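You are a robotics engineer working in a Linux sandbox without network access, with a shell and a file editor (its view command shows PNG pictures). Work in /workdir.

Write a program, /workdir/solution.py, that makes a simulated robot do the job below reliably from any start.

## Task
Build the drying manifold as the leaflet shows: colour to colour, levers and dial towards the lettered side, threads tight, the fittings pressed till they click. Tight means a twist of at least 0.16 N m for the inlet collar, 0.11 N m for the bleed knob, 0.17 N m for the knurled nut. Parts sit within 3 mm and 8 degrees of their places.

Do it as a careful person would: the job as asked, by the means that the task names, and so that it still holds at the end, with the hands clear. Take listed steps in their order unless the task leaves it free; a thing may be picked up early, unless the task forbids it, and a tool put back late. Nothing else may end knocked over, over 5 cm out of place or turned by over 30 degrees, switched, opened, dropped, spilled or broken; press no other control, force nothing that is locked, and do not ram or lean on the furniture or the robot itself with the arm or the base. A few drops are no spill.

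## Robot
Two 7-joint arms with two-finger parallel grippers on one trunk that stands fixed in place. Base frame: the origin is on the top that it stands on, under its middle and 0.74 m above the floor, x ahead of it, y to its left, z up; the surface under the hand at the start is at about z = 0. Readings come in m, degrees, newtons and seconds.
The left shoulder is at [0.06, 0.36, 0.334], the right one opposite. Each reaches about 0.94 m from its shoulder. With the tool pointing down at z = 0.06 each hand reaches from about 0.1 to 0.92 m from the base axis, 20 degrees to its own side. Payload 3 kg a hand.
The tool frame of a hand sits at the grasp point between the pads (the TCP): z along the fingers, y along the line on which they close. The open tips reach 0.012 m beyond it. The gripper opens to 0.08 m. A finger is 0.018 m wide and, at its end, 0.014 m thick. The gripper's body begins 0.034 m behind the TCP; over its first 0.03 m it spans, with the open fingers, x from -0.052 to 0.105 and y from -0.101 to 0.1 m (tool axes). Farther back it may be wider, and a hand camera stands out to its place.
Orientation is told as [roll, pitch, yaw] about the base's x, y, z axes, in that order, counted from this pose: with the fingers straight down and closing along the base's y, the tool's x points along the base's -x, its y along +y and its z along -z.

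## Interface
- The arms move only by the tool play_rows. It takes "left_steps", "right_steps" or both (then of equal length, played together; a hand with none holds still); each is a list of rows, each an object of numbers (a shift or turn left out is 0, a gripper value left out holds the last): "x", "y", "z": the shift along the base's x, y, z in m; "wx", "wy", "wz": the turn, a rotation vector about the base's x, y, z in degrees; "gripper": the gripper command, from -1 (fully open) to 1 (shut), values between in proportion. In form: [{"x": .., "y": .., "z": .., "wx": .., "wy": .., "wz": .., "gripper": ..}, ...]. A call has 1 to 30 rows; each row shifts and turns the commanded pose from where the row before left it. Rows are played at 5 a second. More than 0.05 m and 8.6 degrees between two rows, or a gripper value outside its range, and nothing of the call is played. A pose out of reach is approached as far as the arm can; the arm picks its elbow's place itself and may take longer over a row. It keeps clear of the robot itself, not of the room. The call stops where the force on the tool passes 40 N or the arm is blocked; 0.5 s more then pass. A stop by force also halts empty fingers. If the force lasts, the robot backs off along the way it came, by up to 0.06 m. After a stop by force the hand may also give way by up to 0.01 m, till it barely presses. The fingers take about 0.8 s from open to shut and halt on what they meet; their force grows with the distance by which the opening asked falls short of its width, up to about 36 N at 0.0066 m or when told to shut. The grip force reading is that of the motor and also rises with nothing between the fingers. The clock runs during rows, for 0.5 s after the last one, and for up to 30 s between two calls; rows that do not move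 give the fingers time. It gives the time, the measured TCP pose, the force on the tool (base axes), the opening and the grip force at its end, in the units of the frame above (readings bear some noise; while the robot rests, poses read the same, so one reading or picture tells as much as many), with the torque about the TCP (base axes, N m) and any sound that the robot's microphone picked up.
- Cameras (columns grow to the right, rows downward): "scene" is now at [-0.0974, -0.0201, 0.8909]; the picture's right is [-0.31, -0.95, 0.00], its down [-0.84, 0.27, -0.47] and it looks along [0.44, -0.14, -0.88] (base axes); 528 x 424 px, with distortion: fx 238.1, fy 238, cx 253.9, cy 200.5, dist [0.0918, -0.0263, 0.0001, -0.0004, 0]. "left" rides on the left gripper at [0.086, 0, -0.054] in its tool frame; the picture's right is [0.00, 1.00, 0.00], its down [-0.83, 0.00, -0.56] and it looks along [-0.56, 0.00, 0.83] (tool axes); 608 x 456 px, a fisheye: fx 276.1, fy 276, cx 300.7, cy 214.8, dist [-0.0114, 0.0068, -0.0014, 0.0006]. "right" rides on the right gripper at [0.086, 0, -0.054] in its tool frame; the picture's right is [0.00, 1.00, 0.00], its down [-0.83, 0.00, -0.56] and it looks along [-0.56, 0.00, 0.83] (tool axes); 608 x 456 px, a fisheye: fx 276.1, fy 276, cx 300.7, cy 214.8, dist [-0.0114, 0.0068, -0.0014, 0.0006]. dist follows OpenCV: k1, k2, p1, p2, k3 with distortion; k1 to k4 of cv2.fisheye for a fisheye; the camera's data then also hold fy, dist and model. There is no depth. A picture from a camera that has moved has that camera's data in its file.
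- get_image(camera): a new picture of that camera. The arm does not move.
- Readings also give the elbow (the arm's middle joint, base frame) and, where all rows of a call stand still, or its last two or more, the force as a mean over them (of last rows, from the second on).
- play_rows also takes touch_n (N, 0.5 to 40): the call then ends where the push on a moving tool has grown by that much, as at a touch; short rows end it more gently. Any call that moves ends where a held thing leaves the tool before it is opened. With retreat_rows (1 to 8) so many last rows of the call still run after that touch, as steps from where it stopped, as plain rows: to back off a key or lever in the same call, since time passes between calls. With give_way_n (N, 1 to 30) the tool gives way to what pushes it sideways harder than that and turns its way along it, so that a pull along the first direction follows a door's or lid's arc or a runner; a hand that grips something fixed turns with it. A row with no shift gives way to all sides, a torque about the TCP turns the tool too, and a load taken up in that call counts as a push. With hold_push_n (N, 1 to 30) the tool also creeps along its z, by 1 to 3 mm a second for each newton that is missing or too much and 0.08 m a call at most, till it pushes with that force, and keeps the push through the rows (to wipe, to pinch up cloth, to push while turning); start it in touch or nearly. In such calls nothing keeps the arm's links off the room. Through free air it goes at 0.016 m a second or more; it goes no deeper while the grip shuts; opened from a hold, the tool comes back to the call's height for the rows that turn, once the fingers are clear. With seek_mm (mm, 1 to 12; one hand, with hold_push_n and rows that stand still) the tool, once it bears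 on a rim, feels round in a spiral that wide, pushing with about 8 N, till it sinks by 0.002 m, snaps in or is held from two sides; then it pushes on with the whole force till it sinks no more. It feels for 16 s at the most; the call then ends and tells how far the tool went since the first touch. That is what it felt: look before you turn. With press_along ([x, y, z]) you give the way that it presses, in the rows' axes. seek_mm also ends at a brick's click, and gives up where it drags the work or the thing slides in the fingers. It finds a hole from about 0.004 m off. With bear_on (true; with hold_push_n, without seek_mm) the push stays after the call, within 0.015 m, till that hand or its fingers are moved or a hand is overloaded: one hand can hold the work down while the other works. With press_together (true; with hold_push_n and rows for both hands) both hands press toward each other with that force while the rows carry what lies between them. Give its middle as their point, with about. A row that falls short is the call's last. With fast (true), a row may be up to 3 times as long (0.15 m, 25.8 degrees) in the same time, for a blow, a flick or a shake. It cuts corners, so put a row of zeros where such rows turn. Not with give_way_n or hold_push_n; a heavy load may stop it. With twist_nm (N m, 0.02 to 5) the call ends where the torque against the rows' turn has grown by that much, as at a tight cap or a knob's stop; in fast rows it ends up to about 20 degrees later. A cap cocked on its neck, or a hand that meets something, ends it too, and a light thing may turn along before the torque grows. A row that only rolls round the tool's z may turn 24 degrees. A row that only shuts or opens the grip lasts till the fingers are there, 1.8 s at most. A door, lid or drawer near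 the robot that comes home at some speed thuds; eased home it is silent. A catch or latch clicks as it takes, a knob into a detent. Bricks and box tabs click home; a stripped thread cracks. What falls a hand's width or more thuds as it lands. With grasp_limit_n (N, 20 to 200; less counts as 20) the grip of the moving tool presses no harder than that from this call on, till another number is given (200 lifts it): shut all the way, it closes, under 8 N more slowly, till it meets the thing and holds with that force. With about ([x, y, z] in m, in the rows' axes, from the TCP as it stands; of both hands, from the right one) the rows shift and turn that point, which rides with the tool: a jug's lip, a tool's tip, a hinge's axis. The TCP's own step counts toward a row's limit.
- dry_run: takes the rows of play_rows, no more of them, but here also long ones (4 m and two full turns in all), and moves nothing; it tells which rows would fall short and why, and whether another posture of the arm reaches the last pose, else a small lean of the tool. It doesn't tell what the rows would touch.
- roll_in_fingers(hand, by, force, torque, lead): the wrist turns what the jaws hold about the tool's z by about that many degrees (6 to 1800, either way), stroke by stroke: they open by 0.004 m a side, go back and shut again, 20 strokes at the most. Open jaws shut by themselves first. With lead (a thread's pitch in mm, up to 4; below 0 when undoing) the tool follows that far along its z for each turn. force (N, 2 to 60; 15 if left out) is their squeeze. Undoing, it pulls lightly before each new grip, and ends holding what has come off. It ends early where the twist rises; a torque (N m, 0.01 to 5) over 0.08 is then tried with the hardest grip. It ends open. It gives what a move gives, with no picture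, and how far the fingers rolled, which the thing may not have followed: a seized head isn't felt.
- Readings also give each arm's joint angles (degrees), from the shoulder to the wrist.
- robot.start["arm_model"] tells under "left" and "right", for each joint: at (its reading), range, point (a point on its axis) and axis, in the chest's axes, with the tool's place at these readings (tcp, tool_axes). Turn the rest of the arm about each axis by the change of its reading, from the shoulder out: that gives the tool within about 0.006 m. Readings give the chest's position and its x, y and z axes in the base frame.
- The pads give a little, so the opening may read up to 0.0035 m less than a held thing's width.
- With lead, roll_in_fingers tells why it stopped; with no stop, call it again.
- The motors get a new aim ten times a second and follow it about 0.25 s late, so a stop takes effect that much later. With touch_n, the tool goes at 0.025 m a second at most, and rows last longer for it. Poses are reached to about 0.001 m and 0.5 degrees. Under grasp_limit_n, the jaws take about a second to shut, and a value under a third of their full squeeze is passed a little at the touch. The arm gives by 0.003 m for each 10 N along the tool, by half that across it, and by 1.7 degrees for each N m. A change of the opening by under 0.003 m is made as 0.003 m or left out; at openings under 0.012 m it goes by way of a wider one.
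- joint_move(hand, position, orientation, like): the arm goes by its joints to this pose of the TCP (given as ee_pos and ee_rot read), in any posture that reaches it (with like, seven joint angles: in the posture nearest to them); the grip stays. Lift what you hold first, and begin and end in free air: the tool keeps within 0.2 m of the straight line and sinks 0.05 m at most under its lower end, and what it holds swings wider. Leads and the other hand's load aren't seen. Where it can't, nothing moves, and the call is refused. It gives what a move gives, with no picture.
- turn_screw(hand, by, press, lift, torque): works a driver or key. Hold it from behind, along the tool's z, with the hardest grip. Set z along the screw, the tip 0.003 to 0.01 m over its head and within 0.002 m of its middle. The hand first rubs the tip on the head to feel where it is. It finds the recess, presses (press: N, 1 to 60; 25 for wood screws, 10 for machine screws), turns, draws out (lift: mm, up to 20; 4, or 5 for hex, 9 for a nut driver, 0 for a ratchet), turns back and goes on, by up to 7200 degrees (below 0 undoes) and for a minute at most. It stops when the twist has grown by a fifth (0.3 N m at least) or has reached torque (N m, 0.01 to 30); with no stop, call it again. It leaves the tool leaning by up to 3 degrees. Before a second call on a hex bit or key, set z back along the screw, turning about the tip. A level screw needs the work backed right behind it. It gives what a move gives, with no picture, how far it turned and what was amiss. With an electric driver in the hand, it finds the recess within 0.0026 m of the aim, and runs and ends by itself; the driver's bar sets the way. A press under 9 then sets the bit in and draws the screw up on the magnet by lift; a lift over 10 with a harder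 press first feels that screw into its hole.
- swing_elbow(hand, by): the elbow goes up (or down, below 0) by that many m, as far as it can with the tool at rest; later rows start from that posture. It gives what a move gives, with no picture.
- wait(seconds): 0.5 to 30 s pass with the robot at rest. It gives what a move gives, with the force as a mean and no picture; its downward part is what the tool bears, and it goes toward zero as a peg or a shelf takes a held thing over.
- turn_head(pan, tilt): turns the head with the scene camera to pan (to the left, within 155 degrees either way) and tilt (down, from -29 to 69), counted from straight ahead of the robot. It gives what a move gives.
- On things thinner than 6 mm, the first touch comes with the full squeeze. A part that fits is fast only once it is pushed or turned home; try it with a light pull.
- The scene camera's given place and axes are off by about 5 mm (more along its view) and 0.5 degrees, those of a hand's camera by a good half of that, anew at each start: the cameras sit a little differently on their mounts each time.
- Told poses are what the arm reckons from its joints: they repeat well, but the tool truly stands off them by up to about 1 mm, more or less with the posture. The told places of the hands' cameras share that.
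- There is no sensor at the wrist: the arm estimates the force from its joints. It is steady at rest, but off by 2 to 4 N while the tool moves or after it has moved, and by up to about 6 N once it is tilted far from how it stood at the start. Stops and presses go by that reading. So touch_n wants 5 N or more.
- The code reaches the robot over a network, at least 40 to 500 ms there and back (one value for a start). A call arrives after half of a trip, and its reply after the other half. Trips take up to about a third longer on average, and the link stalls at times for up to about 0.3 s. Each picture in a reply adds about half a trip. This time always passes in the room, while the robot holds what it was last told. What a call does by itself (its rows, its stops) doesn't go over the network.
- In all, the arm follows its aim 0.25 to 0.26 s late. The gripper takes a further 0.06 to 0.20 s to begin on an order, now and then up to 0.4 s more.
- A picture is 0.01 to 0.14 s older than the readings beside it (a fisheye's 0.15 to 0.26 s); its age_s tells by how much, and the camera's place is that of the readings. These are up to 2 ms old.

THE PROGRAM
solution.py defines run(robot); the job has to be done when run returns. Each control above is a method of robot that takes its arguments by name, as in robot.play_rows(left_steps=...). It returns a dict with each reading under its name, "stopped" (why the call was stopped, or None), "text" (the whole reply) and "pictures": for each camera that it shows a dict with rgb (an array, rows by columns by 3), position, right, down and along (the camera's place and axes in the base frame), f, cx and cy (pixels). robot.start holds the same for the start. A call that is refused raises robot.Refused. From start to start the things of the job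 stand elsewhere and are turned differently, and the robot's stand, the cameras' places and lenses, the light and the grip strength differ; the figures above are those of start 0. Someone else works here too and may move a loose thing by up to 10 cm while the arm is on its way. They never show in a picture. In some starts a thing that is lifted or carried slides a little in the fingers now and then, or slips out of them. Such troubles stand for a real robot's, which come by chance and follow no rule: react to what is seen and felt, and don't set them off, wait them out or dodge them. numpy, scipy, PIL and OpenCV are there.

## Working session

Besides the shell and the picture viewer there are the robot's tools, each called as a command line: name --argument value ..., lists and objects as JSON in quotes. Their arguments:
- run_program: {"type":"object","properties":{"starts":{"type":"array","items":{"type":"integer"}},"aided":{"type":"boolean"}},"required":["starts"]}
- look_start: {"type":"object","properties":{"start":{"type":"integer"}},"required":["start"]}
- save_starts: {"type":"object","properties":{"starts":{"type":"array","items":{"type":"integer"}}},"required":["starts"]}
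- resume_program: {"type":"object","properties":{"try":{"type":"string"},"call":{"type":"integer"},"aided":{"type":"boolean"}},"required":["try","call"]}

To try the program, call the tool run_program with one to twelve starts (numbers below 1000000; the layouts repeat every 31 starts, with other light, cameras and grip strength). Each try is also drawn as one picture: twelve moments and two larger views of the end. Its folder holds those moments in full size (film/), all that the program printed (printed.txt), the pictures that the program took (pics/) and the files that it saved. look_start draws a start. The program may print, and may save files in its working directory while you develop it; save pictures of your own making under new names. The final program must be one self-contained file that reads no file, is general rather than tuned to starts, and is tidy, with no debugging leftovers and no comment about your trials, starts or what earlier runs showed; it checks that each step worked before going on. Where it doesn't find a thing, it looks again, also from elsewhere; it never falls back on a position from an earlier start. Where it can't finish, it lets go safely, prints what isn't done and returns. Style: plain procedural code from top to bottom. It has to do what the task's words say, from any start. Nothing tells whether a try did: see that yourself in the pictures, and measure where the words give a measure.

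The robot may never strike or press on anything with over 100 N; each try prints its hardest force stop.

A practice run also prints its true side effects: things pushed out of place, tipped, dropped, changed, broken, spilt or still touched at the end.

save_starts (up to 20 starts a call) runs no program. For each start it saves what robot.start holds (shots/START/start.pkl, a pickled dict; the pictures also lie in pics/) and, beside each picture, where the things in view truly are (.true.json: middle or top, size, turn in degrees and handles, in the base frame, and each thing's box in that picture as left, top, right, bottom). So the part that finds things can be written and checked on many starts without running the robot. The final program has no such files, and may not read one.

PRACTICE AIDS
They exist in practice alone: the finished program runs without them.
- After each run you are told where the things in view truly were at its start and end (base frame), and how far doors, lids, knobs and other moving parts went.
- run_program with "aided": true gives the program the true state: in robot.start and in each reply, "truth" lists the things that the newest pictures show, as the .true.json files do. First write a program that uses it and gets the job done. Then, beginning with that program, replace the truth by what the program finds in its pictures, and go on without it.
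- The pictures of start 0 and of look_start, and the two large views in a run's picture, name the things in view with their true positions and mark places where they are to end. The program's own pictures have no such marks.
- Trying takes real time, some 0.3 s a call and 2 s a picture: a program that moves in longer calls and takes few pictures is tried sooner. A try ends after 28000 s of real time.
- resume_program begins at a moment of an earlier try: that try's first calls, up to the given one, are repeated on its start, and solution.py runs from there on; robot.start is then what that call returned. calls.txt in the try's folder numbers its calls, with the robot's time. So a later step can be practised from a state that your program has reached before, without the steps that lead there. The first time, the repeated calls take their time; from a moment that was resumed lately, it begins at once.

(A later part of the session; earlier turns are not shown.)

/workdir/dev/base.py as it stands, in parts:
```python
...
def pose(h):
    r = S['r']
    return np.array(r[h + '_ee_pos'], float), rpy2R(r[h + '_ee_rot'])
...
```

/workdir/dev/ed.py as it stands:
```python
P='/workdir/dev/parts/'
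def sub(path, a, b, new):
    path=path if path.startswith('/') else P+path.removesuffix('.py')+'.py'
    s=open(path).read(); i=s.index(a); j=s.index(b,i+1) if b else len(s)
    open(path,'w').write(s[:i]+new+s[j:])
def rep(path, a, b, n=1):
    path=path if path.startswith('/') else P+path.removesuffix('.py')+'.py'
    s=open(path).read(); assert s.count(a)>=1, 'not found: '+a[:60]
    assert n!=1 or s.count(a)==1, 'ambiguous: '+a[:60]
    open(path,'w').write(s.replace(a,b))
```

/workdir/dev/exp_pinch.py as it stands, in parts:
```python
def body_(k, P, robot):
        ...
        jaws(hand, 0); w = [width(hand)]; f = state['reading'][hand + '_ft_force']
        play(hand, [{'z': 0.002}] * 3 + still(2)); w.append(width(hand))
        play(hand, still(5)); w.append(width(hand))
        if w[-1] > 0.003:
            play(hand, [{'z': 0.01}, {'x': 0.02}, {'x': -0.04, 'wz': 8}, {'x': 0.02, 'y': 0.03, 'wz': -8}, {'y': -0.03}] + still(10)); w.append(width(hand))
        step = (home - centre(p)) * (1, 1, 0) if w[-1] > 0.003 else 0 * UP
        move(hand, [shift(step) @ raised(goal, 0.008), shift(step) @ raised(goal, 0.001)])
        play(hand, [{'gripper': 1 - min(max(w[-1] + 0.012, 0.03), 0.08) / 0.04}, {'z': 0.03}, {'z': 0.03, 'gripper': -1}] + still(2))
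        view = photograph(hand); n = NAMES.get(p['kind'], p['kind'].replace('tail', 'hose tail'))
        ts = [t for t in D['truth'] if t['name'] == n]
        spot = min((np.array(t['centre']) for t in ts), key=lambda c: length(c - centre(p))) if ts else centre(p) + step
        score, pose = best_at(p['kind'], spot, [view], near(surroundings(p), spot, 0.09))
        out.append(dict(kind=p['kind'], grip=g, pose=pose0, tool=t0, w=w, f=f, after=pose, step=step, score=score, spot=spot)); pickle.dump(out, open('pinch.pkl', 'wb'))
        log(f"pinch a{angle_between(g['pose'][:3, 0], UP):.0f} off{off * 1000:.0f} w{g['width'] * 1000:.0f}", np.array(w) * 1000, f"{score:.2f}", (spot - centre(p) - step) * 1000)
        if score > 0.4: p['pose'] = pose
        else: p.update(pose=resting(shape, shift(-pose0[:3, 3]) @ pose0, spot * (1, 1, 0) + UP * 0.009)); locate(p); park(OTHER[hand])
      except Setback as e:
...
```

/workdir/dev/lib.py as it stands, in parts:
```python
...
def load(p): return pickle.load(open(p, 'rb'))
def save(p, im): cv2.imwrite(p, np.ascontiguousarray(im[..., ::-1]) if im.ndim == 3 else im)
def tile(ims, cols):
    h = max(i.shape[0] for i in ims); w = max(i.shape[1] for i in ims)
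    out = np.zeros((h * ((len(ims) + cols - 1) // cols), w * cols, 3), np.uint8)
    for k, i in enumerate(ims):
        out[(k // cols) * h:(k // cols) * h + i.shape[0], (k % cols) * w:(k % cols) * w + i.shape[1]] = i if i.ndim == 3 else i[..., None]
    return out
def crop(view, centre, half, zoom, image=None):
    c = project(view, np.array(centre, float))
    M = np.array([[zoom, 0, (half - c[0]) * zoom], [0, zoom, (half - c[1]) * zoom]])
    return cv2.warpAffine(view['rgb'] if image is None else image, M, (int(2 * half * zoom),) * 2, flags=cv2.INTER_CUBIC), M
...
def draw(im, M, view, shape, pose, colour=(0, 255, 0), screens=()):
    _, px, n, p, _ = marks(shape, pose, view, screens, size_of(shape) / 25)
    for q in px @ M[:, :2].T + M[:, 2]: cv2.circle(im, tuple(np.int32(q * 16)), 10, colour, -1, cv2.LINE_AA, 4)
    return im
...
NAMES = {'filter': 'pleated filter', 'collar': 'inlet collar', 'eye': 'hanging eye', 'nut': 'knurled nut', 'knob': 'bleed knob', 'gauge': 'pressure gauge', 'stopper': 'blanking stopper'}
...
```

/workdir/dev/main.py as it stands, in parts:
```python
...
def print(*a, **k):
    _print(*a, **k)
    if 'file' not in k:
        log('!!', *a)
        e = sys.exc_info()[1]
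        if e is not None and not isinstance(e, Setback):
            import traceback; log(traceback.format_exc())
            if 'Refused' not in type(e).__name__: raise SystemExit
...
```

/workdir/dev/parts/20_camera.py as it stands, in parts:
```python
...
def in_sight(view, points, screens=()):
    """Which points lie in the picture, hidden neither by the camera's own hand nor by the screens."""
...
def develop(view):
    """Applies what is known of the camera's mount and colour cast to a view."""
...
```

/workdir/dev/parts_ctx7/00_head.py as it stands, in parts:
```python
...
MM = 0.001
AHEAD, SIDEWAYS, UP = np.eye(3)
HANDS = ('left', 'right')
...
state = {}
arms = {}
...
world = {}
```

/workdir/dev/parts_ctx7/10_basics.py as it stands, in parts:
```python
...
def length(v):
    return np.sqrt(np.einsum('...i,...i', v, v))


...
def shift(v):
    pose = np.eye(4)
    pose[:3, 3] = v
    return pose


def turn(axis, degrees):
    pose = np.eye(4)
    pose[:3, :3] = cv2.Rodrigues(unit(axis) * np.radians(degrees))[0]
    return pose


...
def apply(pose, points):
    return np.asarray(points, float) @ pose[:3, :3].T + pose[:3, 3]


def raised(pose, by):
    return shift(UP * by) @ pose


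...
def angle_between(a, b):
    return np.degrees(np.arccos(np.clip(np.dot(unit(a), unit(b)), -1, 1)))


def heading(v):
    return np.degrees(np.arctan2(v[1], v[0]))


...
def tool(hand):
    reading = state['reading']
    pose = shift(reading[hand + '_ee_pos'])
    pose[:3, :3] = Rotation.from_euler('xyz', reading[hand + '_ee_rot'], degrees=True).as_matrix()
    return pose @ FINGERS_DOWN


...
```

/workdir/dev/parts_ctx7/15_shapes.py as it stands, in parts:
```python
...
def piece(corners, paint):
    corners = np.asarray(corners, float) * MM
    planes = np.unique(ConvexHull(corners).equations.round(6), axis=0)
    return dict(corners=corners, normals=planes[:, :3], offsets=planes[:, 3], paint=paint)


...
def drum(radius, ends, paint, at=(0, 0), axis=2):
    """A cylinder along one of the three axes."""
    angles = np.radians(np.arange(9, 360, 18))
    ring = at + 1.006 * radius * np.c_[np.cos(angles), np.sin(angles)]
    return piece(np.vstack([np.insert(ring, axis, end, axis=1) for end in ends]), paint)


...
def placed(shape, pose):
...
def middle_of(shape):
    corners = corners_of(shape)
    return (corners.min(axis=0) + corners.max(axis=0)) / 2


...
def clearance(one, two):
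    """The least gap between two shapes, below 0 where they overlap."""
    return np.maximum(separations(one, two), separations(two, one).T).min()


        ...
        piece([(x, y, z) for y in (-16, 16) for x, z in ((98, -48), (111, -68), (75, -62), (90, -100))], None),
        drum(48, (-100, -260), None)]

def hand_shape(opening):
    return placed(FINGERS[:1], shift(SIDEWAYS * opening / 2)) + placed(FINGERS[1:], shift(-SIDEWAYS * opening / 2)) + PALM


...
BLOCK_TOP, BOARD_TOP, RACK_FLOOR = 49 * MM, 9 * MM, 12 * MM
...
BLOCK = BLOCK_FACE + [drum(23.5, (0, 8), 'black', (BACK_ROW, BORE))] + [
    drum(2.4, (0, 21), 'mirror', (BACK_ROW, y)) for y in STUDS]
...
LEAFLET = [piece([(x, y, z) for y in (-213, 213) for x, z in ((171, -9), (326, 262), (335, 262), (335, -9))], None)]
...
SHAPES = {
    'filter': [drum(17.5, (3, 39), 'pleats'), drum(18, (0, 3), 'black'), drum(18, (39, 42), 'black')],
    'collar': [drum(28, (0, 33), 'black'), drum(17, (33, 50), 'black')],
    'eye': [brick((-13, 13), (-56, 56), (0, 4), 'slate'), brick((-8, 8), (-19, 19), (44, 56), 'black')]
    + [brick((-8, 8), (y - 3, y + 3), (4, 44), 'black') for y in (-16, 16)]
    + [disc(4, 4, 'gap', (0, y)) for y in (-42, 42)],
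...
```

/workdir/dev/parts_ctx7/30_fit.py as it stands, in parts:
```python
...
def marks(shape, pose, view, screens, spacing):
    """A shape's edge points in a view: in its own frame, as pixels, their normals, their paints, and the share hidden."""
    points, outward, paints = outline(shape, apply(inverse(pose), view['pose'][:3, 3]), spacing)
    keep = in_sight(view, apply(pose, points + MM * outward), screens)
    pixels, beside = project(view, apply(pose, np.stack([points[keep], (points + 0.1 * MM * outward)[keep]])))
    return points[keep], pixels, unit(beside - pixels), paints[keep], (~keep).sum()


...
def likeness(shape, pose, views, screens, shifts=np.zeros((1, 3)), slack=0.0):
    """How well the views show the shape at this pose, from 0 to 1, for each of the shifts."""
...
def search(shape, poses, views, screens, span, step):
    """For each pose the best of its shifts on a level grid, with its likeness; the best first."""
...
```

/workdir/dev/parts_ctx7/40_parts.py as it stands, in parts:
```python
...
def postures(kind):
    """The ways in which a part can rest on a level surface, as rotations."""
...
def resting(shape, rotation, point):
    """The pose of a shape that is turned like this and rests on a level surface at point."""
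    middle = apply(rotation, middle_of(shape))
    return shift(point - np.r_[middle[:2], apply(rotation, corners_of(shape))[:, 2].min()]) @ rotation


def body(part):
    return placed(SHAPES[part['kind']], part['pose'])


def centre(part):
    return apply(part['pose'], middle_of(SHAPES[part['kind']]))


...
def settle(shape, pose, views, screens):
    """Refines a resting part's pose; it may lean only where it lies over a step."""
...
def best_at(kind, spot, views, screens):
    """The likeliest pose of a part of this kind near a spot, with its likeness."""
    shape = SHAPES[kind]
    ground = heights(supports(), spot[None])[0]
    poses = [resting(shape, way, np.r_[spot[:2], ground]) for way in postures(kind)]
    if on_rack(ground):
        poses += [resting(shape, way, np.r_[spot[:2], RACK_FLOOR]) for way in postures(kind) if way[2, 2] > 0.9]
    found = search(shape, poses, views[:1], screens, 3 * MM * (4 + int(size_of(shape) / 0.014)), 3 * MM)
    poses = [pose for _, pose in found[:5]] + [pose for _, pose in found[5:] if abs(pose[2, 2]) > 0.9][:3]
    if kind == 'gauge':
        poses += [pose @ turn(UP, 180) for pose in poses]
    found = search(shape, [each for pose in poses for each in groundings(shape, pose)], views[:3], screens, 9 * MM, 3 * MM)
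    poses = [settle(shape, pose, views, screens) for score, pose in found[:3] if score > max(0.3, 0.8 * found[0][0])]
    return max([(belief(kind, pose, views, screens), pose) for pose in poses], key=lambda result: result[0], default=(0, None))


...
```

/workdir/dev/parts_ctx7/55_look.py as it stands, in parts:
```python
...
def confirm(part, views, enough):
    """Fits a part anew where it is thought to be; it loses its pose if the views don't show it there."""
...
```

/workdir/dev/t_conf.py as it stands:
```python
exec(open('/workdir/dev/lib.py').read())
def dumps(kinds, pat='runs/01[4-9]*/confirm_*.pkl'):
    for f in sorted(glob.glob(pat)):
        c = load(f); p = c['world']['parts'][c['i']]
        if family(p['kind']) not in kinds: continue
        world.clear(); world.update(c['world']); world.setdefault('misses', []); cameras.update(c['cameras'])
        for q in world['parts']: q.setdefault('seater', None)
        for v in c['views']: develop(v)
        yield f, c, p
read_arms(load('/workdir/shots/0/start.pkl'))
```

View /tmp/a.png

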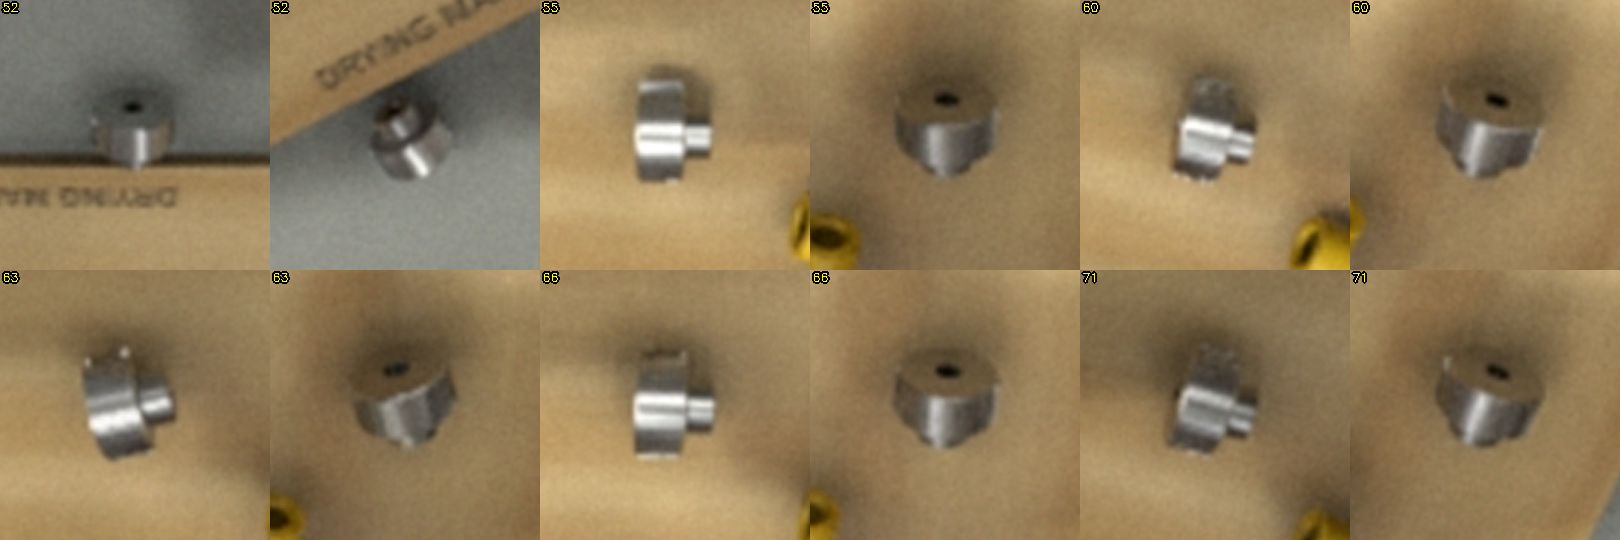

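```bash
cd /workdir; export OMP_NUM_THREADS=1 OPENBLAS_NUM_THREADS=1; cat > /tmp/e.py <<'E'
exec(open('/workdir/dev/ed.py').read())
rep('30_fit','''    keep = in_sight(view, apply(pose, points + MM * outward), screens)
''','''    paints[(paints == 'steel') & (abs(pose[2, 2]) < 0.5)] = 'face'
    keep = in_sight(view, apply(pose, points + MM * outward), screens)
''')
E
cat > /tmp/t.py <<'E'
exec(open('/workdir/dev/t_conf.py').read())
out=[]
for f,c,p in dumps(['nut'],'runs/021_start[04]/confirm_*.pkl'):
    ts=[t for t in c['truth'] if t['name']=='knurled nut']
    spot=centre(p); t=min(ts,key=lambda t:length(spot-t['centre']))
    if length(spot-t['centre'])>0.02 or 'start4' in f: continue
    confirm(p,c['views'],0.0)
    print(f[5:],f"{p['score']:.2f}",(centre(p)-t['centre'])*1000 if p['pose'] is not None else None,angle_between(p['pose'][:3,2],UP).round(),t['tilt'])
E
python /tmp/t.py; python /tmp/e.py; echo; python /tmp/t.py;  sed -i "s/< 0.5)\] = 'face'/< 0.5)] = 'mirror'/" dev/parts/30_fit.py; echo; python /tmp/t.py
```

```text
021_start0/confirm_044.pkl 0.81 [ 0.9   0.16 -0.35] 0.0 0
021_start0/confirm_047.pkl 0.78 [-0.17 -0.54 -0.35] 0.0 0
021_start0/confirm_052.pkl 0.69 [-0.08 -0.67 -0.58] 90.0 90
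021_start0/confirm_055.pkl 0.39 [ 7.38 -0.37 -3.35] 180.0 90
021_start0/confirm_060.pkl 0.38 [ 7.74 -0.21 -3.35] 180.0 90
021_start0/confirm_063.pkl 0.40 [ 8.63  0.7  -3.35] 0.0 90
021_start0/confirm_066.pkl 0.36 [ 7.54 -0.35 -2.35] 180.0 90
021_start0/confirm_071.pkl 0.39 [ 7.93 -1.1  -2.35] 180.0 90
021_start0/confirm_074.pkl 0.40 [ 6.95 -1.44 -2.35] 180.0 90
021_start0/confirm_079.pkl 0.37 [ 7.66 -1.64 -2.35] 180.0 90

021_start0/confirm_044.pkl 0.81 [ 0.9   0.16 -0.35] 0.0 0
021_start0/confirm_047.pkl 0.78 [-0.17 -0.54 -0.35] 0.0 0
021_start0/confirm_052.pkl 0.75 [-0.14 -0.3  -0.58] 90.0 90
021_start0/confirm_055.pkl 0.39 [ 7.38 -0.37 -3.35] 180.0 90
021_start0/confirm_060.pkl 0.35 [ 2.75  2.72 -0.58] 90.0 90
021_start0/confirm_063.pkl 0.41 [-2.82 -4.19 -0.58] 90.0 90
021_start0/confirm_066.pkl 0.50 [-4.98 -3.21  0.42] 90.0 90
021_start0/confirm_071.pkl 0.38 [2.2  1.15 0.42] 90.0 90
021_start0/confirm_074.pkl 0.40 [ 6.95 -1.44 -2.35] 180.0 90
021_start0/confirm_079.pkl 0.37 [1.15 0.61 0.42] 90.0 90

021_start0/confirm_044.pkl 0.81 [ 0.9   0.16 -0.35] 0.0 0
021_start0/confirm_047.pkl 0.78 [-0.17 -0.54 -0.35] 0.0 0
021_start0/confirm_052.pkl 0.77 [-0.23 -0.16 -0.58] 90.0 90
021_start0/confirm_055.pkl 0.39 [ 7.38 -0.37 -3.35] 180.0 90
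021_start0/confirm_060.pkl 0.32 [ 2.79  2.8  -0.58] 90.0 90
021_start0/confirm_063.pkl 0.47 [21.75  2.53 -0.58] 90.0 90
021_start0/confirm_066.pkl 0.44 [15.33  4.66  0.42] 90.0 90
021_start0/confirm_071.pkl 0.41 [20.6   4.61  0.42] 90.0 90
021_start0/confirm_074.pkl 0.42 [21.04 -1.55  0.42] 90.0 90
021_start0/confirm_079.pkl 0.36 [1.12 0.47 0.42] 90.0 90
```

```bash
cd /workdir; export OMP_NUM_THREADS=1 OPENBLAS_NUM_THREADS=1; sed -i "s/< 0.5)\] = 'mirror'/< 0.5)] = 'face'/" dev/parts/30_fit.py; cat > /tmp/t.py <<'E'
exec(open('/workdir/dev/t_conf.py').read())
ims=[]
for f,c,p in dumps(['nut'],'runs/021_start0/confirm_0[56][05-6].pkl'):
    ts=[t for t in c['truth'] if t['name']=='knurled nut']
    spot=centre(p); t=min(ts,key=lambda t:length(spot-t['centre'])); sh=SHAPES['nut']
    best=[]
    for yaw in range(0,360,15):
        pose=resting(sh,turn(UP,yaw)@turn(SIDEWAYS,90),np.r_[t['centre'][:2],BOARD_TOP])
        q=settle(sh,pose,c['views'],[])
        best.append((likeness(sh,q,c['views'],[])[0],yaw,likeness(sh,pose,c['views'],[])[0],q,pose))
    best.sort(key=lambda b:-b[0]); print(f,t['yaw'],[(round(b[0],2),b[1],round(b[2],2),(apply(b[3],middle_of(sh))-t['centre'])*1000) for b in best[:3]])
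    for v in c['views']:
        im,M=crop(v,t['centre'],35,5); draw(im,M,v,sh,best[0][3]); ims.append(im)
save('/tmp/a.png',tile(ims,4))
E
python /tmp/t.py
```

```text
runs/021_start0/confirm_055.pkl -1.0 [(np.float64(0.69), 270, np.float64(0.63), array([-0.28, -0.74, -0.58])), (np.float64(0.68), 285, np.float64(0.41), array([-0.46, -0.71, -0.58])), (np.float64(0.67), 255, np.float64(0.38), array([-0.01, -0.84, -0.58]))]
runs/021_start0/confirm_060.pkl -1.0 [(np.float64(0.66), 285, np.float64(0.35), array([-0.72, -0.63, -0.58])), (np.float64(0.61), 255, np.float64(0.42), array([-0.4 , -0.6 , -0.58])), (np.float64(0.6), 270, np.float64(0.62), array([-0.61, -0.58, -0.58]))]
runs/021_start0/confirm_066.pkl -3.0 [(np.float64(0.69), 255, np.float64(0.43), array([ 0.17, -0.87,  0.42])), (np.float64(0.69), 270, np.float64(0.61), array([ 0.14, -0.87,  0.42])), (np.float64(0.69), 240, np.float64(0.16), array([ 0.23, -0.66,  0.42]))]
```

View /tmp/a.png

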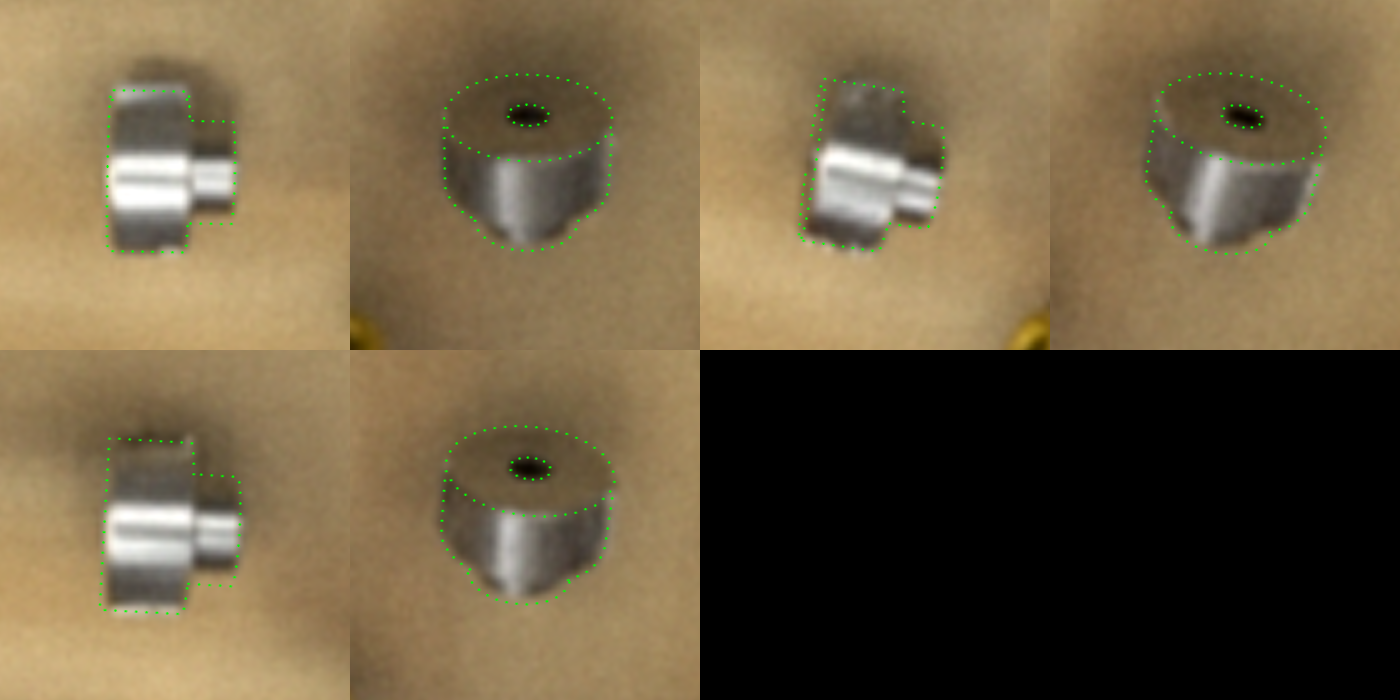

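```bash
cd /workdir; export OMP_NUM_THREADS=1 OPENBLAS_NUM_THREADS=1; cat > /tmp/t.py <<'E'
exec(open('/workdir/dev/t_conf.py').read())
for f,c,p in dumps(['nut'],'runs/021_start0/confirm_0[567]*.pkl'):
    ts=[t for t in c['truth'] if t['name']=='knurled nut']
    spot=centre(p); t=min(ts,key=lambda t:length(spot-t['centre'])); sh=SHAPES['nut']
    poses=[resting(sh,way,np.r_[spot[:2],BOARD_TOP]) for way in postures('nut')]
    for n in (1,2):
        fo=search(sh,poses,c['views'][:n],[],0.018,3*MM)
        print(f[-7:],n,' '.join(f"{s:.2f}/{length((apply(q,middle_of(sh))-t['centre'])[:2])*1000:.0f}/{heading(q[:3,2]):.0f}/{q[2,2]:.0f}" for s,q in fo[:7]))
E
python /tmp/t.py
```

```text
052.pkl 1 0.67/6/180/0 0.66/7/-165/0 0.62/7/165/0 0.59/7/15/0 0.57/6/0/0 0.54/13/150/0 0.54/7/-15/0
052.pkl 2 0.55/7/165/0 0.55/7/-165/0 0.54/7/180/0 0.54/10/135/0 0.54/7/15/0 0.53/7/-15/0 0.51/14/30/0
055.pkl 1 0.56/8/-90/-1 0.56/1/-150/0 0.55/1/30/0 0.55/10/15/0 0.53/4/0/0 0.52/4/180/0 0.50/2/150/0
055.pkl 2 0.70/1/-90/0 0.59/1/90/0 0.57/1/-75/0 0.53/1/105/0 0.53/2/-105/0 0.51/4/180/0 0.51/4/0/0
060.pkl 1 0.60/6/-15/0 0.56/6/165/0 0.55/8/0/0 0.55/8/180/0 0.52/1/15/0 0.49/2/-150/0 0.49/1/30/0
060.pkl 2 0.60/5/120/0 0.55/5/-60/0 0.55/3/-75/0 0.53/1/-90/0 0.50/5/-105/0 0.50/1/15/0 0.48/6/-15/0
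063.pkl 1 0.56/22/-165/0 0.55/7/-90/-1 0.53/9/15/0 0.51/17/-135/0 0.51/22/180/0 0.50/4/150/0 0.49/22/-15/0
063.pkl 2 0.52/22/-165/0 0.52/1/-75/0 0.51/4/-90/0 0.50/3/90/0 0.49/7/15/0 0.47/7/-45/0 0.47/22/180/0
066.pkl 1 0.55/7/15/0 0.54/2/-15/0 0.53/7/-165/0 0.50/8/-90/-1 0.50/7/0/0 0.49/9/180/0 0.49/22/165/0
066.pkl 2 0.71/2/-90/0 0.65/2/-105/0 0.58/2/90/0 0.56/5/-75/0 0.56/5/105/0 0.54/2/75/0 0.52/5/120/0
071.pkl 1 0.52/2/0/0 0.50/3/180/0 0.50/8/-90/-1 0.48/2/150/0 0.48/8/0/1 0.47/4/30/0 0.47/2/-90/0
071.pkl 2 0.60/5/-75/0 0.58/2/105/0 0.52/3/-90/0 0.51/5/120/0 0.50/3/-105/0 0.48/9/135/0 0.47/5/-60/0
074.pkl 1 0.59/3/150/0 0.57/3/-30/0 0.54/22/180/0 0.53/5/-15/0 0.52/21/-165/0 0.51/22/15/0 0.51/6/-90/-1
074.pkl 2 0.59/2/-105/0 0.54/2/-90/0 0.53/6/105/0 0.52/2/90/0 0.51/6/120/0 0.51/4/-120/0 0.49/6/-75/0
079.pkl 1 0.61/6/-15/0 0.56/6/165/0 0.52/8/0/0 0.50/22/-165/0 0.50/7/-90/-1 0.49/22/180/0 0.49/22/15/0
079.pkl 2 0.65/2/-105/0 0.61/3/-90/0 0.61/5/-75/0 0.59/5/105/0 0.51/2/75/0 0.51/2/0/0 0.50/3/90/0
```

```bash
cd /workdir; export OMP_NUM_THREADS=1 OPENBLAS_NUM_THREADS=1; ls dev/*.py | tr '\n' ' '; sed -i 's/found = search(shape, poses, views\[:1\], screens/found = search(shape, poses, views[:2], screens/' dev/parts/40_parts.py; cat > dev/t_reg.py <<'E'
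exec(open('/workdir/dev/t_conf.py').read())
t0=time.time();n=0
for f,c,p in dumps(sys.argv[1].split(','),sys.argv[2]):
    n_=NAMES.get(p['kind'],p['kind'].replace('tail','hose tail')); ts=[t for t in c['truth'] if t['name']==n_]
    if not ts or 'start4/' in f: continue
    spot=centre(p); t=min(ts,key=lambda t:length(spot-t['centre']))
    if length(spot-t['centre'])>0.025: continue
    confirm(p,c['views'],0.0); n+=1
    if p['pose'] is None: print(f[5:],p['kind'],'none'); continue
    e=(centre(p)-t['centre'])*1000; tilt=angle_between(p['pose'][:3,2],UP)
    if length(e[:2])>2.5 or abs(tilt-t['tilt'])>10 or p['score']<0.48: print(f[5:],p['kind'],f"{p['score']:.2f}",e,round(tilt),t['tilt'])
print(n,time.time()-t0)
E
(python dev/t_reg.py nut,knob,gauge,stopper,filter 'runs/021_*/confirm_*.pkl' > /tmp/r1.txt &  python dev/t_reg.py valve,tail,collar,eye 'runs/021_*/confirm_*.pkl' > /tmp/r2.txt; wait); cat /tmp/r1.txt /tmp/r2.txt
```

```text
dev/base.py dev/cal0.py dev/collect.py dev/config.py dev/ed.py dev/exp1.py dev/exp2.py dev/exp_body.py dev/exp_pinch.py dev/hooks.py dev/lg.py dev/lib.py dev/main.py dev/mont.py dev/mp.py dev/t_bench.py dev/t_cache.py dev/t_cal.py dev/t_conf.py dev/t_find.py dev/t_hard.py dev/t_kit.py dev/t_plan.py dev/t_reach.py dev/t_reach2.py dev/t_stuck.py dev/t_tmp.py 119 29.284592390060425
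122 38.61849117279053
```

```bash
cd /workdir; python dev/lg.py 021_start1 | awk '/== mount 12 green/,/survey/' | grep -v joint_move | cut -c1-200 | head -30;  python dev/lg.py 021_start5 | awk '/== mount 8 stopper/,/survey/' | grep -v joint_move | cut -c1-200 | head -30
```

```text
== mount 12 green valve call 866 t 1684 real 1837
 confirm green valve pic117 n2 0.73 at [500.7 42.9 17.5] tilt 90 err [0.7 0.9 0.5] tt 90
== free 12 green valve call 873 t 1697 real 1846
 take green valve left any w35 o49 cost 4.1 lean 0
!! green valve: it is no longer there
== mount 12 green valve call 881 t 1718 real 1856
 confirm green valve pic120 n2 0.73 at [500.6 43. 17.5] tilt 90 err [0.6 1. 0.5] tt 90
== free 12 green valve call 888 t 1733 real 1864
 take green valve right any w35 o49 cost 5.2 lean 0
 #897 r row 1: touch p[495.1 45. 32.4] f[-2.6, -0.5, 1.3] w49.3
 #898 r row 1: touch p[495.3 45. 32.5] f[-1.2, -0.7, 1.1] w49.3
!! green valve: the fingers met something
== mount 12 green valve call 902 t 1771 real 1882
 confirm green valve pic123 n2 0.71 at [500.4 42.9 17.5] tilt 90 err [0.4 0.9 0.5] tt 90
== free 12 green valve call 909 t 1786 real 1891
 take green valve left any w35 o49 cost 10.2 lean 0
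 #915 l row 1: touch p[495.9 44.8 32.9] f[0.8, 1.5, 1.1] w49.0
 #916 l row 1: touch p[495.7 44.5 32.8] f[0.3, 2.1, -0.2] w49.0
!! green valve: the fingers met something
== mount 12 green valve call 920 t 1814 real 1905
 confirm green valve pic126 n2 0.73 at [500.5 42.9 17.5] tilt 90 err [0.5 0.9 0.5] tt 90
== free 12 green valve call 927 t 1829 real 1913
 take green valve right any w35 o49 cost 11.2 lean 0
 #936 r row 1: touch p[495.3 43.6 32.5] f[0.1, 0.1, 1.1] w49.3
 #937 r row 1: touch p[495.4 43.9 32.7] f[0.5, -0.4, 0.3] w49.3
!! green valve: the fingers met something
survey [] t 1933 real 1994
== mount 12 green valve call 975 t 1933 real 1994
 confirm green valve pic146 n2 0.72 at [500.5 43. 17.5] tilt 90 err [0.5 1. 0.5] tt 90
== free 12 green valve call 983 t 1969 real 2006
== mount 8 stopper call 639 t 1300 real 1565
 confirm stopper pic77 n2 0.68 at [503.5 -171.6 18.9] tilt 90 err [0.5 -0.6 -0.1] tt 90
== free 8 stopper call 645 t 1308 real 1570
 take stopper right any w18 o32 cost 6.7 lean 0
!! stopper: it is no longer there
== mount 8 stopper call 653 t 1326 real 1580
 confirm stopper pic80 n2 0.70 at [503.7 -171.6 18.9] tilt 90 err [0.7 -0.6 -0.1] tt 90
== free 8 stopper call 659 t 1335 real 1587
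 take stopper left any w18 o32 cost 7.7 lean 0
 #666 l row 1: touch p[494.3 -171.1 32.4] f[0.1, 0.7, 1.5] w31.6
 #667 l row 1: touch p[494.1 -171.6 32.1] f[1.0, -0.1, 1.4] w31.6
!! stopper: the fingers met something
== mount 8 stopper call 671 t 1366 real 1606
 confirm stopper pic83 n2 0.68 at [503.5 -171.6 18.9] tilt 90 err [0.5 -0.6 -0.1] tt 90
== free 8 stopper call 677 t 1375 real 1612
 take stopper right any w18 o32 cost 12.7 lean 0
 #683 r row 1: touch p[493.5 -171.3 32.2] f[1.7, 0.1, 2.5] w31.6
 #684 r row 1: touch p[493.4 -171.1 32.] f[1.5, -0.4, 2.9] w31.6
!! stopper: the fingers met something
== mount 8 stopper call 688 t 1399 real 1628
 confirm stopper pic86 n2 0.69 at [503.5 -171.7 18.9] tilt 90 err [0.5 -0.7 -0.1] tt 90
== free 8 stopper call 694 t 1408 real 1634
 take stopper left any w18 o32 cost 13.7 lean 0
 #702 l row 1: touch p[493.8 -171. 32.] f[0.9, -0.3, 2.2] w31.6
 #703 l row 1: touch p[493.9 -171.1 32.] f[-0.1, -2.5, 0.9] w31.6
!! stopper: the fingers met something
survey [green valve 0.50] t 1504 real 1708
== mount 8 stopper call 741 t 1504 real 1708
 confirm stopper pic106 n2 0.66 at [503.4 -171.7 18.9] tilt 90 err [0.4 -0.7 -0.1] tt 90
== free 8 stopper call 747 t 1529 real 1718
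```

```bash
cd /workdir; export OMP_NUM_THREADS=1 OPENBLAS_NUM_THREADS=1; sed -n 660,668p runs/021_start5/calls.txt | cut -c1-300; ls runs/021_start5/pics | grep -E '^6[5-9]' | grep png; cat > /tmp/t.py <<'E'
exec(open('/workdir/dev/lib.py').read())
import json
for s,ck,pic in ((5,659,'663_left'),(1,888,None)):
    c=load(f'/workdir/runs/021_start{s}/ck_{ck}.pkl'); world.update(c['world']); arms.update(c['arms'])
    c2=[f for f in glob.glob(f'/workdir/runs/021_start{s}/ck_*.pkl') if int(f.split('_')[-1][:-4])>ck]; c2=load(min(c2,key=lambda f:int(f.split('_')[-1][:-4])))
    p=c2['world']['parts'][c['i']]
    for h,goal in p['tried']:
        print(s,h,goal[:3,3]*1000,'x',goal[:3,0],'y',goal[:3,1], 'part axis',world['parts'][c['i']]['pose'][:3,2])
    goal=p['tried'][-1][1]; p=world['parts'][c['i']]
    for dz in (0,0.01):
      H=placed(hand_shape(0.032 if s==5 else 0.049),raised(goal,dz))
      print([(q['kind'],[round(clearance([h],body(q))*1000) for h in H]) for q in world['parts'] if q['pose'] is not None and clearance(H,body(q))<0.015], 'leaflet',clearance(H,placed(LEAFLET,world['board']))*1000,'block',clearance(H,placed(BLOCK,world['block']))*1000)
E
python /tmp/t.py
```

```text
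660 1342.7 s play_rows
661 1342.7 s dry_run
662 1348.1 s play_rows
663 1352.1 s play_rows
664 1352.1 s get_image
665 1353.8 s play_rows
666 1355.7 s play_rows
667 1356.7 s play_rows
668 1357.9 s play_rows
655_left.png
659_left.png
663_left.png
674_right.png
675_left.png
688_right.png
696_right.png
699_right.png
5 right [ 493.93 -171.02   22.5 ] x [-1. -0.  0.] y [-0.  1.  0.] part axis [0.99 0.17 0.  ]
5 left [ 494.12 -171.02   22.5 ] x [-1.  0.  0.] y [-0.  1.  0.] part axis [0.99 0.17 0.  ]
[('collar', [50, 101, 3, 89, 60, 44]), ('eye', [38, 38, 22, 68, 6, 17]), ('stopper', [6, 5, 28, 42, 88, 94])] leaflet 20.893296798040417 block 7.452495006281993
[('collar', [50, 101, 7, 89, 60, 50]), ('eye', [38, 38, 22, 68, 6, 27]), ('stopper', [6, 5, 38, 52, 96, 104])] leaflet 25.858128121777845 block 15.031840709647081
1 left [495.59  44.39  22.5 ] x [-1. -0.  0.] y [0. 1. 0.] part axis [-0.96  0.29 -0.  ]
1 right [495.43  44.5   22.5 ] x [-1.  0.  0.] y [-0.  1.  0.] part axis [-0.96  0.29 -0.  ]
[('filter', [43, 104, 14, 88, 55, 48]), ('collar', [33, 95, 2, 78, 46, 41]), ('eye', [37, 38, 22, 67, 6, 18]), ('nut', [38, 58, 21, 68, 12, 50]), ('green valve', [6, 7, 27, 41, 78, 93])] leaflet 19.197268716841855 block 7.572787386266891
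[('collar', [33, 95, 5, 78, 46, 41]), ('eye', [37, 38, 22, 67, 6, 28]), ('green valve', [7, 7, 37, 51, 86, 103])] leaflet 24.162109225154047 block 13.781055401358044
```

```bash
cd /workdir; export OMP_NUM_THREADS=1 OPENBLAS_NUM_THREADS=1; cat > /tmp/t.py <<'E'
exec(open('/workdir/dev/lib.py').read())
import json
# the scene camera's sight of a hand, with the model drawn over it
best=[]
for k in range(31):
    s=load(f'/workdir/shots/{k}/start.pkl'); state['reading']=s
    for h in HANDS:
        T=tool(h); v=dict(s['pictures']['scene'],camera='scene',hand=[]); v['told']=shift(v['position']); v['told'][:3,:3]=np.stack([v['right'],v['down'],v['along']],axis=1); develop(v)
        for o in HANDS:
            if o==h: continue
            w=dict(s['pictures'][o],camera=o,hand=[]); w['told']=shift(w['position']); w['told'][:3,:3]=np.stack([w['right'],w['down'],w['along']],axis=1); develop(w)
            P=apply(T,[(0.06,0,-0.07)])
            if in_sight(w,P)[0]: best.append((length(P[0]-w['pose'][:3,3]),k,h,w,T))
best.sort(key=lambda b:b[0]); print([(round(b[0],2),b[1],b[2]) for b in best[:10]])
E
python /tmp/t.py; ls runs/021_start5/film | head; python -c "
import cv2;print(cv2.imread('runs/021_start5/film/'+sorted(__import__('os').listdir('runs/021_start5/film'))[0]).shape)"; ls runs/00[1-9]* -d
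```

```text
[]
00_0s.png
01_45s.png
02_122s.png
03_254s.png
04_398s.png
05_612s.png
06_836s.png
07_1034s.png
08_1275s.png
09_1688s.png
(400, 640, 3)
runs/002_start1
runs/004_start1
runs/005_start1
runs/006_start1
runs/007_start1
runs/008_start3
runs/009_start3
```

```bash
cd /workdir; ls runs/002_start1/pics runs/004_start1/pics runs/005_start1/pics runs/006_start1/pics | grep -v json | tr '\n' ' '; cat dev/exp1.py | head -40; cat dev/build.sh
```

```text
runs/002_start1/pics: 000_left.png 000_right.png 000_scene.png  runs/004_start1/pics: 000_left.png 000_right.png 000_scene.png 003_left.png 006_left.png 008_left.png 009_scene.png  runs/005_start1/pics: 000_left.png 000_right.png 000_scene.png 005_left.png 007_left.png 009_left.png 011_left.png 014_left.png 016_left.png 018_left.png 021_left.png 024_left.png 028_left.png 030_left.png 033_left.png 035_left.png 037_left.png 039_left.png 042_left.png 047_right.png 050_right.png 054_right.png 056_right.png 057_left.png  runs/006_start1/pics: 000_left.png 000_right.png 000_scene.png 009_left.png 011_left.png 014_left.png 016_left.png 018_left.png 021_left.png 023_left.png 026_left.png 028_left.png 033_left.png 038_left.png 043_left.png 048_left.png 053_left.png 057_left.png 062_left.png 067_left.png 072_left.png 077_left.png 083_right.png 088_right.png 093_right.png 098_right.png 103_right.png 108_right.png 113_right.png 117_right.png exec(open('/workdir/dev/main.py').read().split("_run = run")[0])
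def which(start):
    for k in range(31):
        s = pickle.load(open(f'/workdir/shots/{k}/start.pkl', 'rb'))
        if np.allclose(s['left_ee_pos'], start['left_ee_pos'], atol=3e-4) and np.allclose(s['right_ee_pos'], start['right_ee_pos'], atol=3e-4): return k
def from_cache(k):
    c = pickle.load(open(f'/workdir/dev/cache/{k}.pkl', 'rb')); cameras.update(c['cameras'])
    w = pickle.load(open(f'/workdir/dev/cache/w{k}.pkl', 'rb')); world.update(w); world['parts'] = kit(); world['misses'] = []
    for p, o in zip(world['parts'], w['parts']): p['pose'] = o['pose']; p['score'] = o.get('score', 0.6)
def run(robot):
    robot = Proxy(robot); k = which(robot.start); log('layout', k)
    state.update(robot=robot, reading=robot.start, clicked=False); read_arms(robot.start); world['parts'] = kit()
    try:
        for hand in HANDS:
            move(hand, [raised(tool(hand), max(0, 0.33 - tool(hand)[2, 3]))]); park(hand)
        from_cache(k)
        exec(open('/workdir/dev/exp_body.py').read(), globals(), dict(k=k, P=world['parts'], robot=robot))
    finally:
        log(f"cpu {time.process_time():.0f}")
        log(f"== end call {D['n']} t {state['reading']['t']:.0f} real {time.time() - T0:.0f}")
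#!/bin/bash
# usage: build.sh [dev main]   (no argument: the final program)
cd /workdir
if [ -z "$1" ]; then cat dev/parts/*.py > solution.py; else cat dev/parts/*.py dev/$1 > solution.py; fi
python -c "import ast;ast.parse(open('/workdir/solution.py').read())" && wc -l solution.py
```

```bash
cd /workdir; export OMP_NUM_THREADS=1 OPENBLAS_NUM_THREADS=1; cat > /tmp/t.py <<'E'
import cv2,numpy as np
ims=[cv2.imread(f'/workdir/runs/005_start1/pics/{n}.png') for n in ('047_right','050_right','054_right','056_right')]
cv2.imwrite('/tmp/a.png',np.vstack([np.hstack(ims[:2]),np.hstack(ims[2:])]))
E
python /tmp/t.py
```

```text
(no output)
```

View /tmp/a.png

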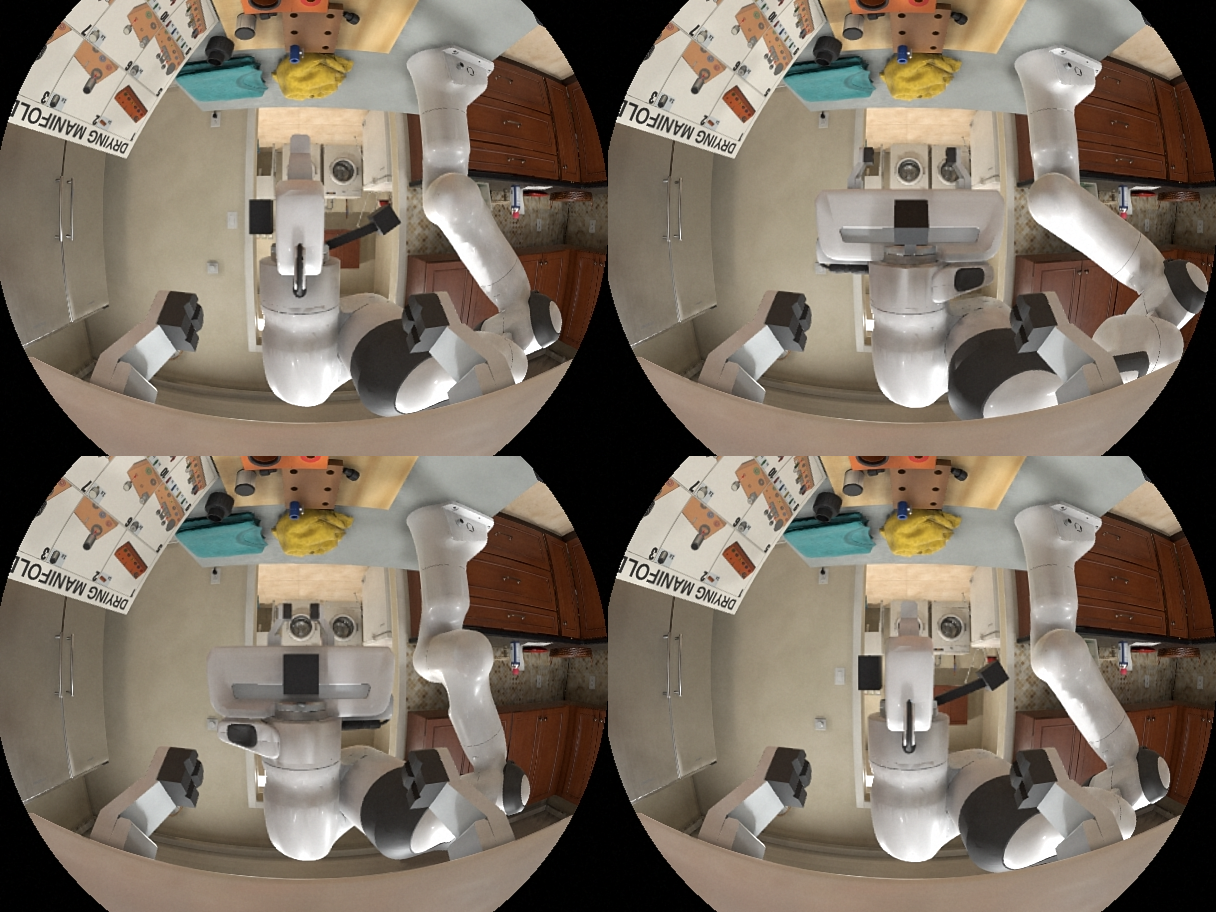

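```bash
cd /workdir; cat > /tmp/e.py <<'E'
exec(open('/workdir/dev/ed.py').read())
rep('15_shapes','''        drum(48, (-100, -260), None)]''','''        piece([(x, y, z) for y in (-10, 10) for x, z in ((82, -65), (28, -87), (28, -102), (85, -80))], None),
        drum(48, (-100, -260), None)]''')
E
python /tmp/e.py; python dev/lg.py 021_start10 | awk '/== mount 9 red/,/survey/' | grep -v joint_move | cut -c1-200 | head -36;  python dev/lg.py 021_start0 | awk '/== mount 12 green/,/== mount 13/' | grep -v joint_move | cut -c1-200 | head -30; python dev/lg.py 021_start0 | awk '/== mount 16 green/,/== end/' | grep -v joint_move | cut -c1-200 | tail -14
```

```text
== mount 9 red valve call 846 t 1902 real 1971
 confirm red valve pic106 n2 0.51 at [303.7 0.1 31.5] tilt 4 err [-0.3 2.1 -1.5] tt 0 yaw 36 true 21.0
 take red valve left top w20 o34 cost 0.3 lean 4
 taken pic107 w19.5
 regard after pic108 0.35 at [363.3 -57.4 128.9] tilt 0 err [1.3 0.6 -1.1] tt 7 yaw -180 true -180.0
 #869 l row 1: touch p[368.8 -59.1 88.6] f[3.7, 0.8, 0.9] w19.5
 #870 l hp7 p[368.7 -59.1 88.6] f[4.0, 2.0, 7.5] w19.5
 #871 l hp8, seek4 row 10: sank, the left: [-0.0021, -0.0005, -0.006] p[366.6 -59.8 82.3] f[3.6, 0.8, 0.7] w19.5
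 entered rise 4.6
 #872 l hp26, give_way_n: 4 p[366.7 -60.1 81.4] f[2.2, 4.1, 25.2] w19.5
 #873 l hp30, give_way_n: 4 p[366.7 -59.9 80.8] f[2.0, 2.6, 31.2] w19.5
 #874 l hp30, give_way_n: 4 p[366.6 -59.9 80.6] f[2.6, 2.1, 28.8] w19.5
 #875 l hp4, give_way_n: 4 p[366.6 -59.7 80.8] f[6.7, -2.2, 4.3] w19.5
 release rise 3.1
 inspect pic109 0.45 rise 1.2 at [364.3 -58.8 61.1] tilt 0 err [2.3 0.2 -4.9] tt 5 yaw 180 true 178.0
!! red valve: it has not clicked
== mount 9 red valve call 882 t 1987 real 2032
 inspect pic111 0.28 rise 3.9 at [363.7 -59.1 63.7] tilt 0 err [1.7 -0.1 -2.3] tt 5 yaw -179 true 178.0
 confirm red valve pic128 n2 0.34 nopose true [[0.362, -0.059, 0.066]]
 confirm red valve pic145 n2 0.35 nopose true [[0.362, -0.059, 0.066]]
 confirm red valve pic159 n2 0.34 nopose true [[0.362, -0.059, 0.066]]
 confirm red valve pic173 n2 0.36 at [373. -637. 8.5] tilt 90 err [11. -578. -57.5] tt 5 yaw -166 true 178.0
== free 9 red valve call 1036 t 2408 real 2339
 take red valve right any w50 o64 cost 8.5 lean 30
!! red valve: it is no longer there
== mount 9 red valve call 1045 t 2430 real 2349
 confirm red valve pic176 n2 0.36 nopose true [[0.362, -0.059, 0.066]]
 confirm red valve pic181 n2 0.31 nopose true [[0.362, -0.059, 0.066]]
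 confirm red valve pic195 n2 0.34 nopose true [[0.362, -0.059, 0.066]]
 confirm red valve pic209 n2 0.34 nopose true [[0.362, -0.059, 0.066]]
!! red valve: not found
== mount 9 red valve call 1135 t 2663 real 2507
 confirm red valve pic226 n2 0.35 nopose true [[0.362, -0.059, 0.066]]
 confirm red valve pic243 n2 0.35 nopose true [[0.362, -0.059, 0.066]]
 confirm red valve pic257 n2 0.34 nopose true [[0.362, -0.059, 0.066]]
 confirm red valve pic271 n2 0.34 at [373.2 -637.3 8.5] tilt 90 err [11.2 -578.3 -57.5] tt 5 yaw -165 true 178.0
== mount 12 green valve call 1167 t 2591 real 2381
 confirm green valve pic201 n2 0.70 at [562.5 92.7 8.5] tilt 90 err [0.5 -0.3 -2.5] tt 90
 take green valve left foot w12 o26 cost 1.3 lean 15
 #1180 l row 2: touch p[573.8 115.3 18.] f[-0.9, 0.7, -0.4] w25.5
 taken pic202 w10.9
 regard after pic204 0.41 at [376.1 -20.9 228.5] tilt 53 err [0.1 1.1 -2.5] tt 52
 handed w19.6
 regard after pic205 0.16 at [361.8 -297.3 129.8] tilt 0 err [-0.2 -2.3 -2.2] tt 1 yaw 180 true 151.0
 #1204 r row 1: touch p[366.9 -298.2 84.4] f[-0.4, 0.5, 1.2] w19.6
 #1205 r hp7 p[366.8 -298.3 81.1] f[2.7, -2.7, 4.2] w19.6
 #1206 r hp7 p[366.9 -298.1 80.3] f[0.8, -0.6, 4.2] w19.6
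 entered rise 3.0
 #1207 r hp26, give_way_n: 4 heard: snap p[367.2 -298.2 75.] f[-3.9, -1.0, 25.1] w19.6
 #1208 r hp4, give_way_n: 4 p[367. -298.3 75.1] f[1.6, 2.4, 5.0] w19.6
 release rise -2.2
 inspect pic206 0.30 rise -1.5 at [361.7 -297.7 58.4] tilt 0 err [-1.3 -0.7 -1.6] tt 0 yaw 177 true 151.0
== mount 13 red tail call 1211 t 2676 real 2451
 taken pic242 w15.7
 regard after pic244 0.42 at [379.9 -9.4 224.] tilt 49
 handed w10.5
 regard after pic245 0.18 at [367.4 -298.5 128.2] tilt 0
 #1470 r row 3: touch p[367. -298.2 111.4] f[-1.3, 0.1, 5.1] w10.5
 #1471 r hp7 p[367.1 -298.2 111.4] f[-1.8, 0.1, 7.2] w10.5
 entered rise 0.7
 #1472 r hp26, give_way_n: 4 heard: snap p[368. -298.6 110.] f[-2.9, -0.3, 26.6] w10.5
 #1473 r hp4, give_way_n: 4 p[366.7 -298.5 110.] f[1.1, -0.3, 4.1] w10.5
 release rise -0.7
 inspect pic246 0.43 rise -1.5 at [366. -297.7 92.4] tilt 0
!! Not done: nut
cpu 206
== end call 1480 t 3187 real 2784
```

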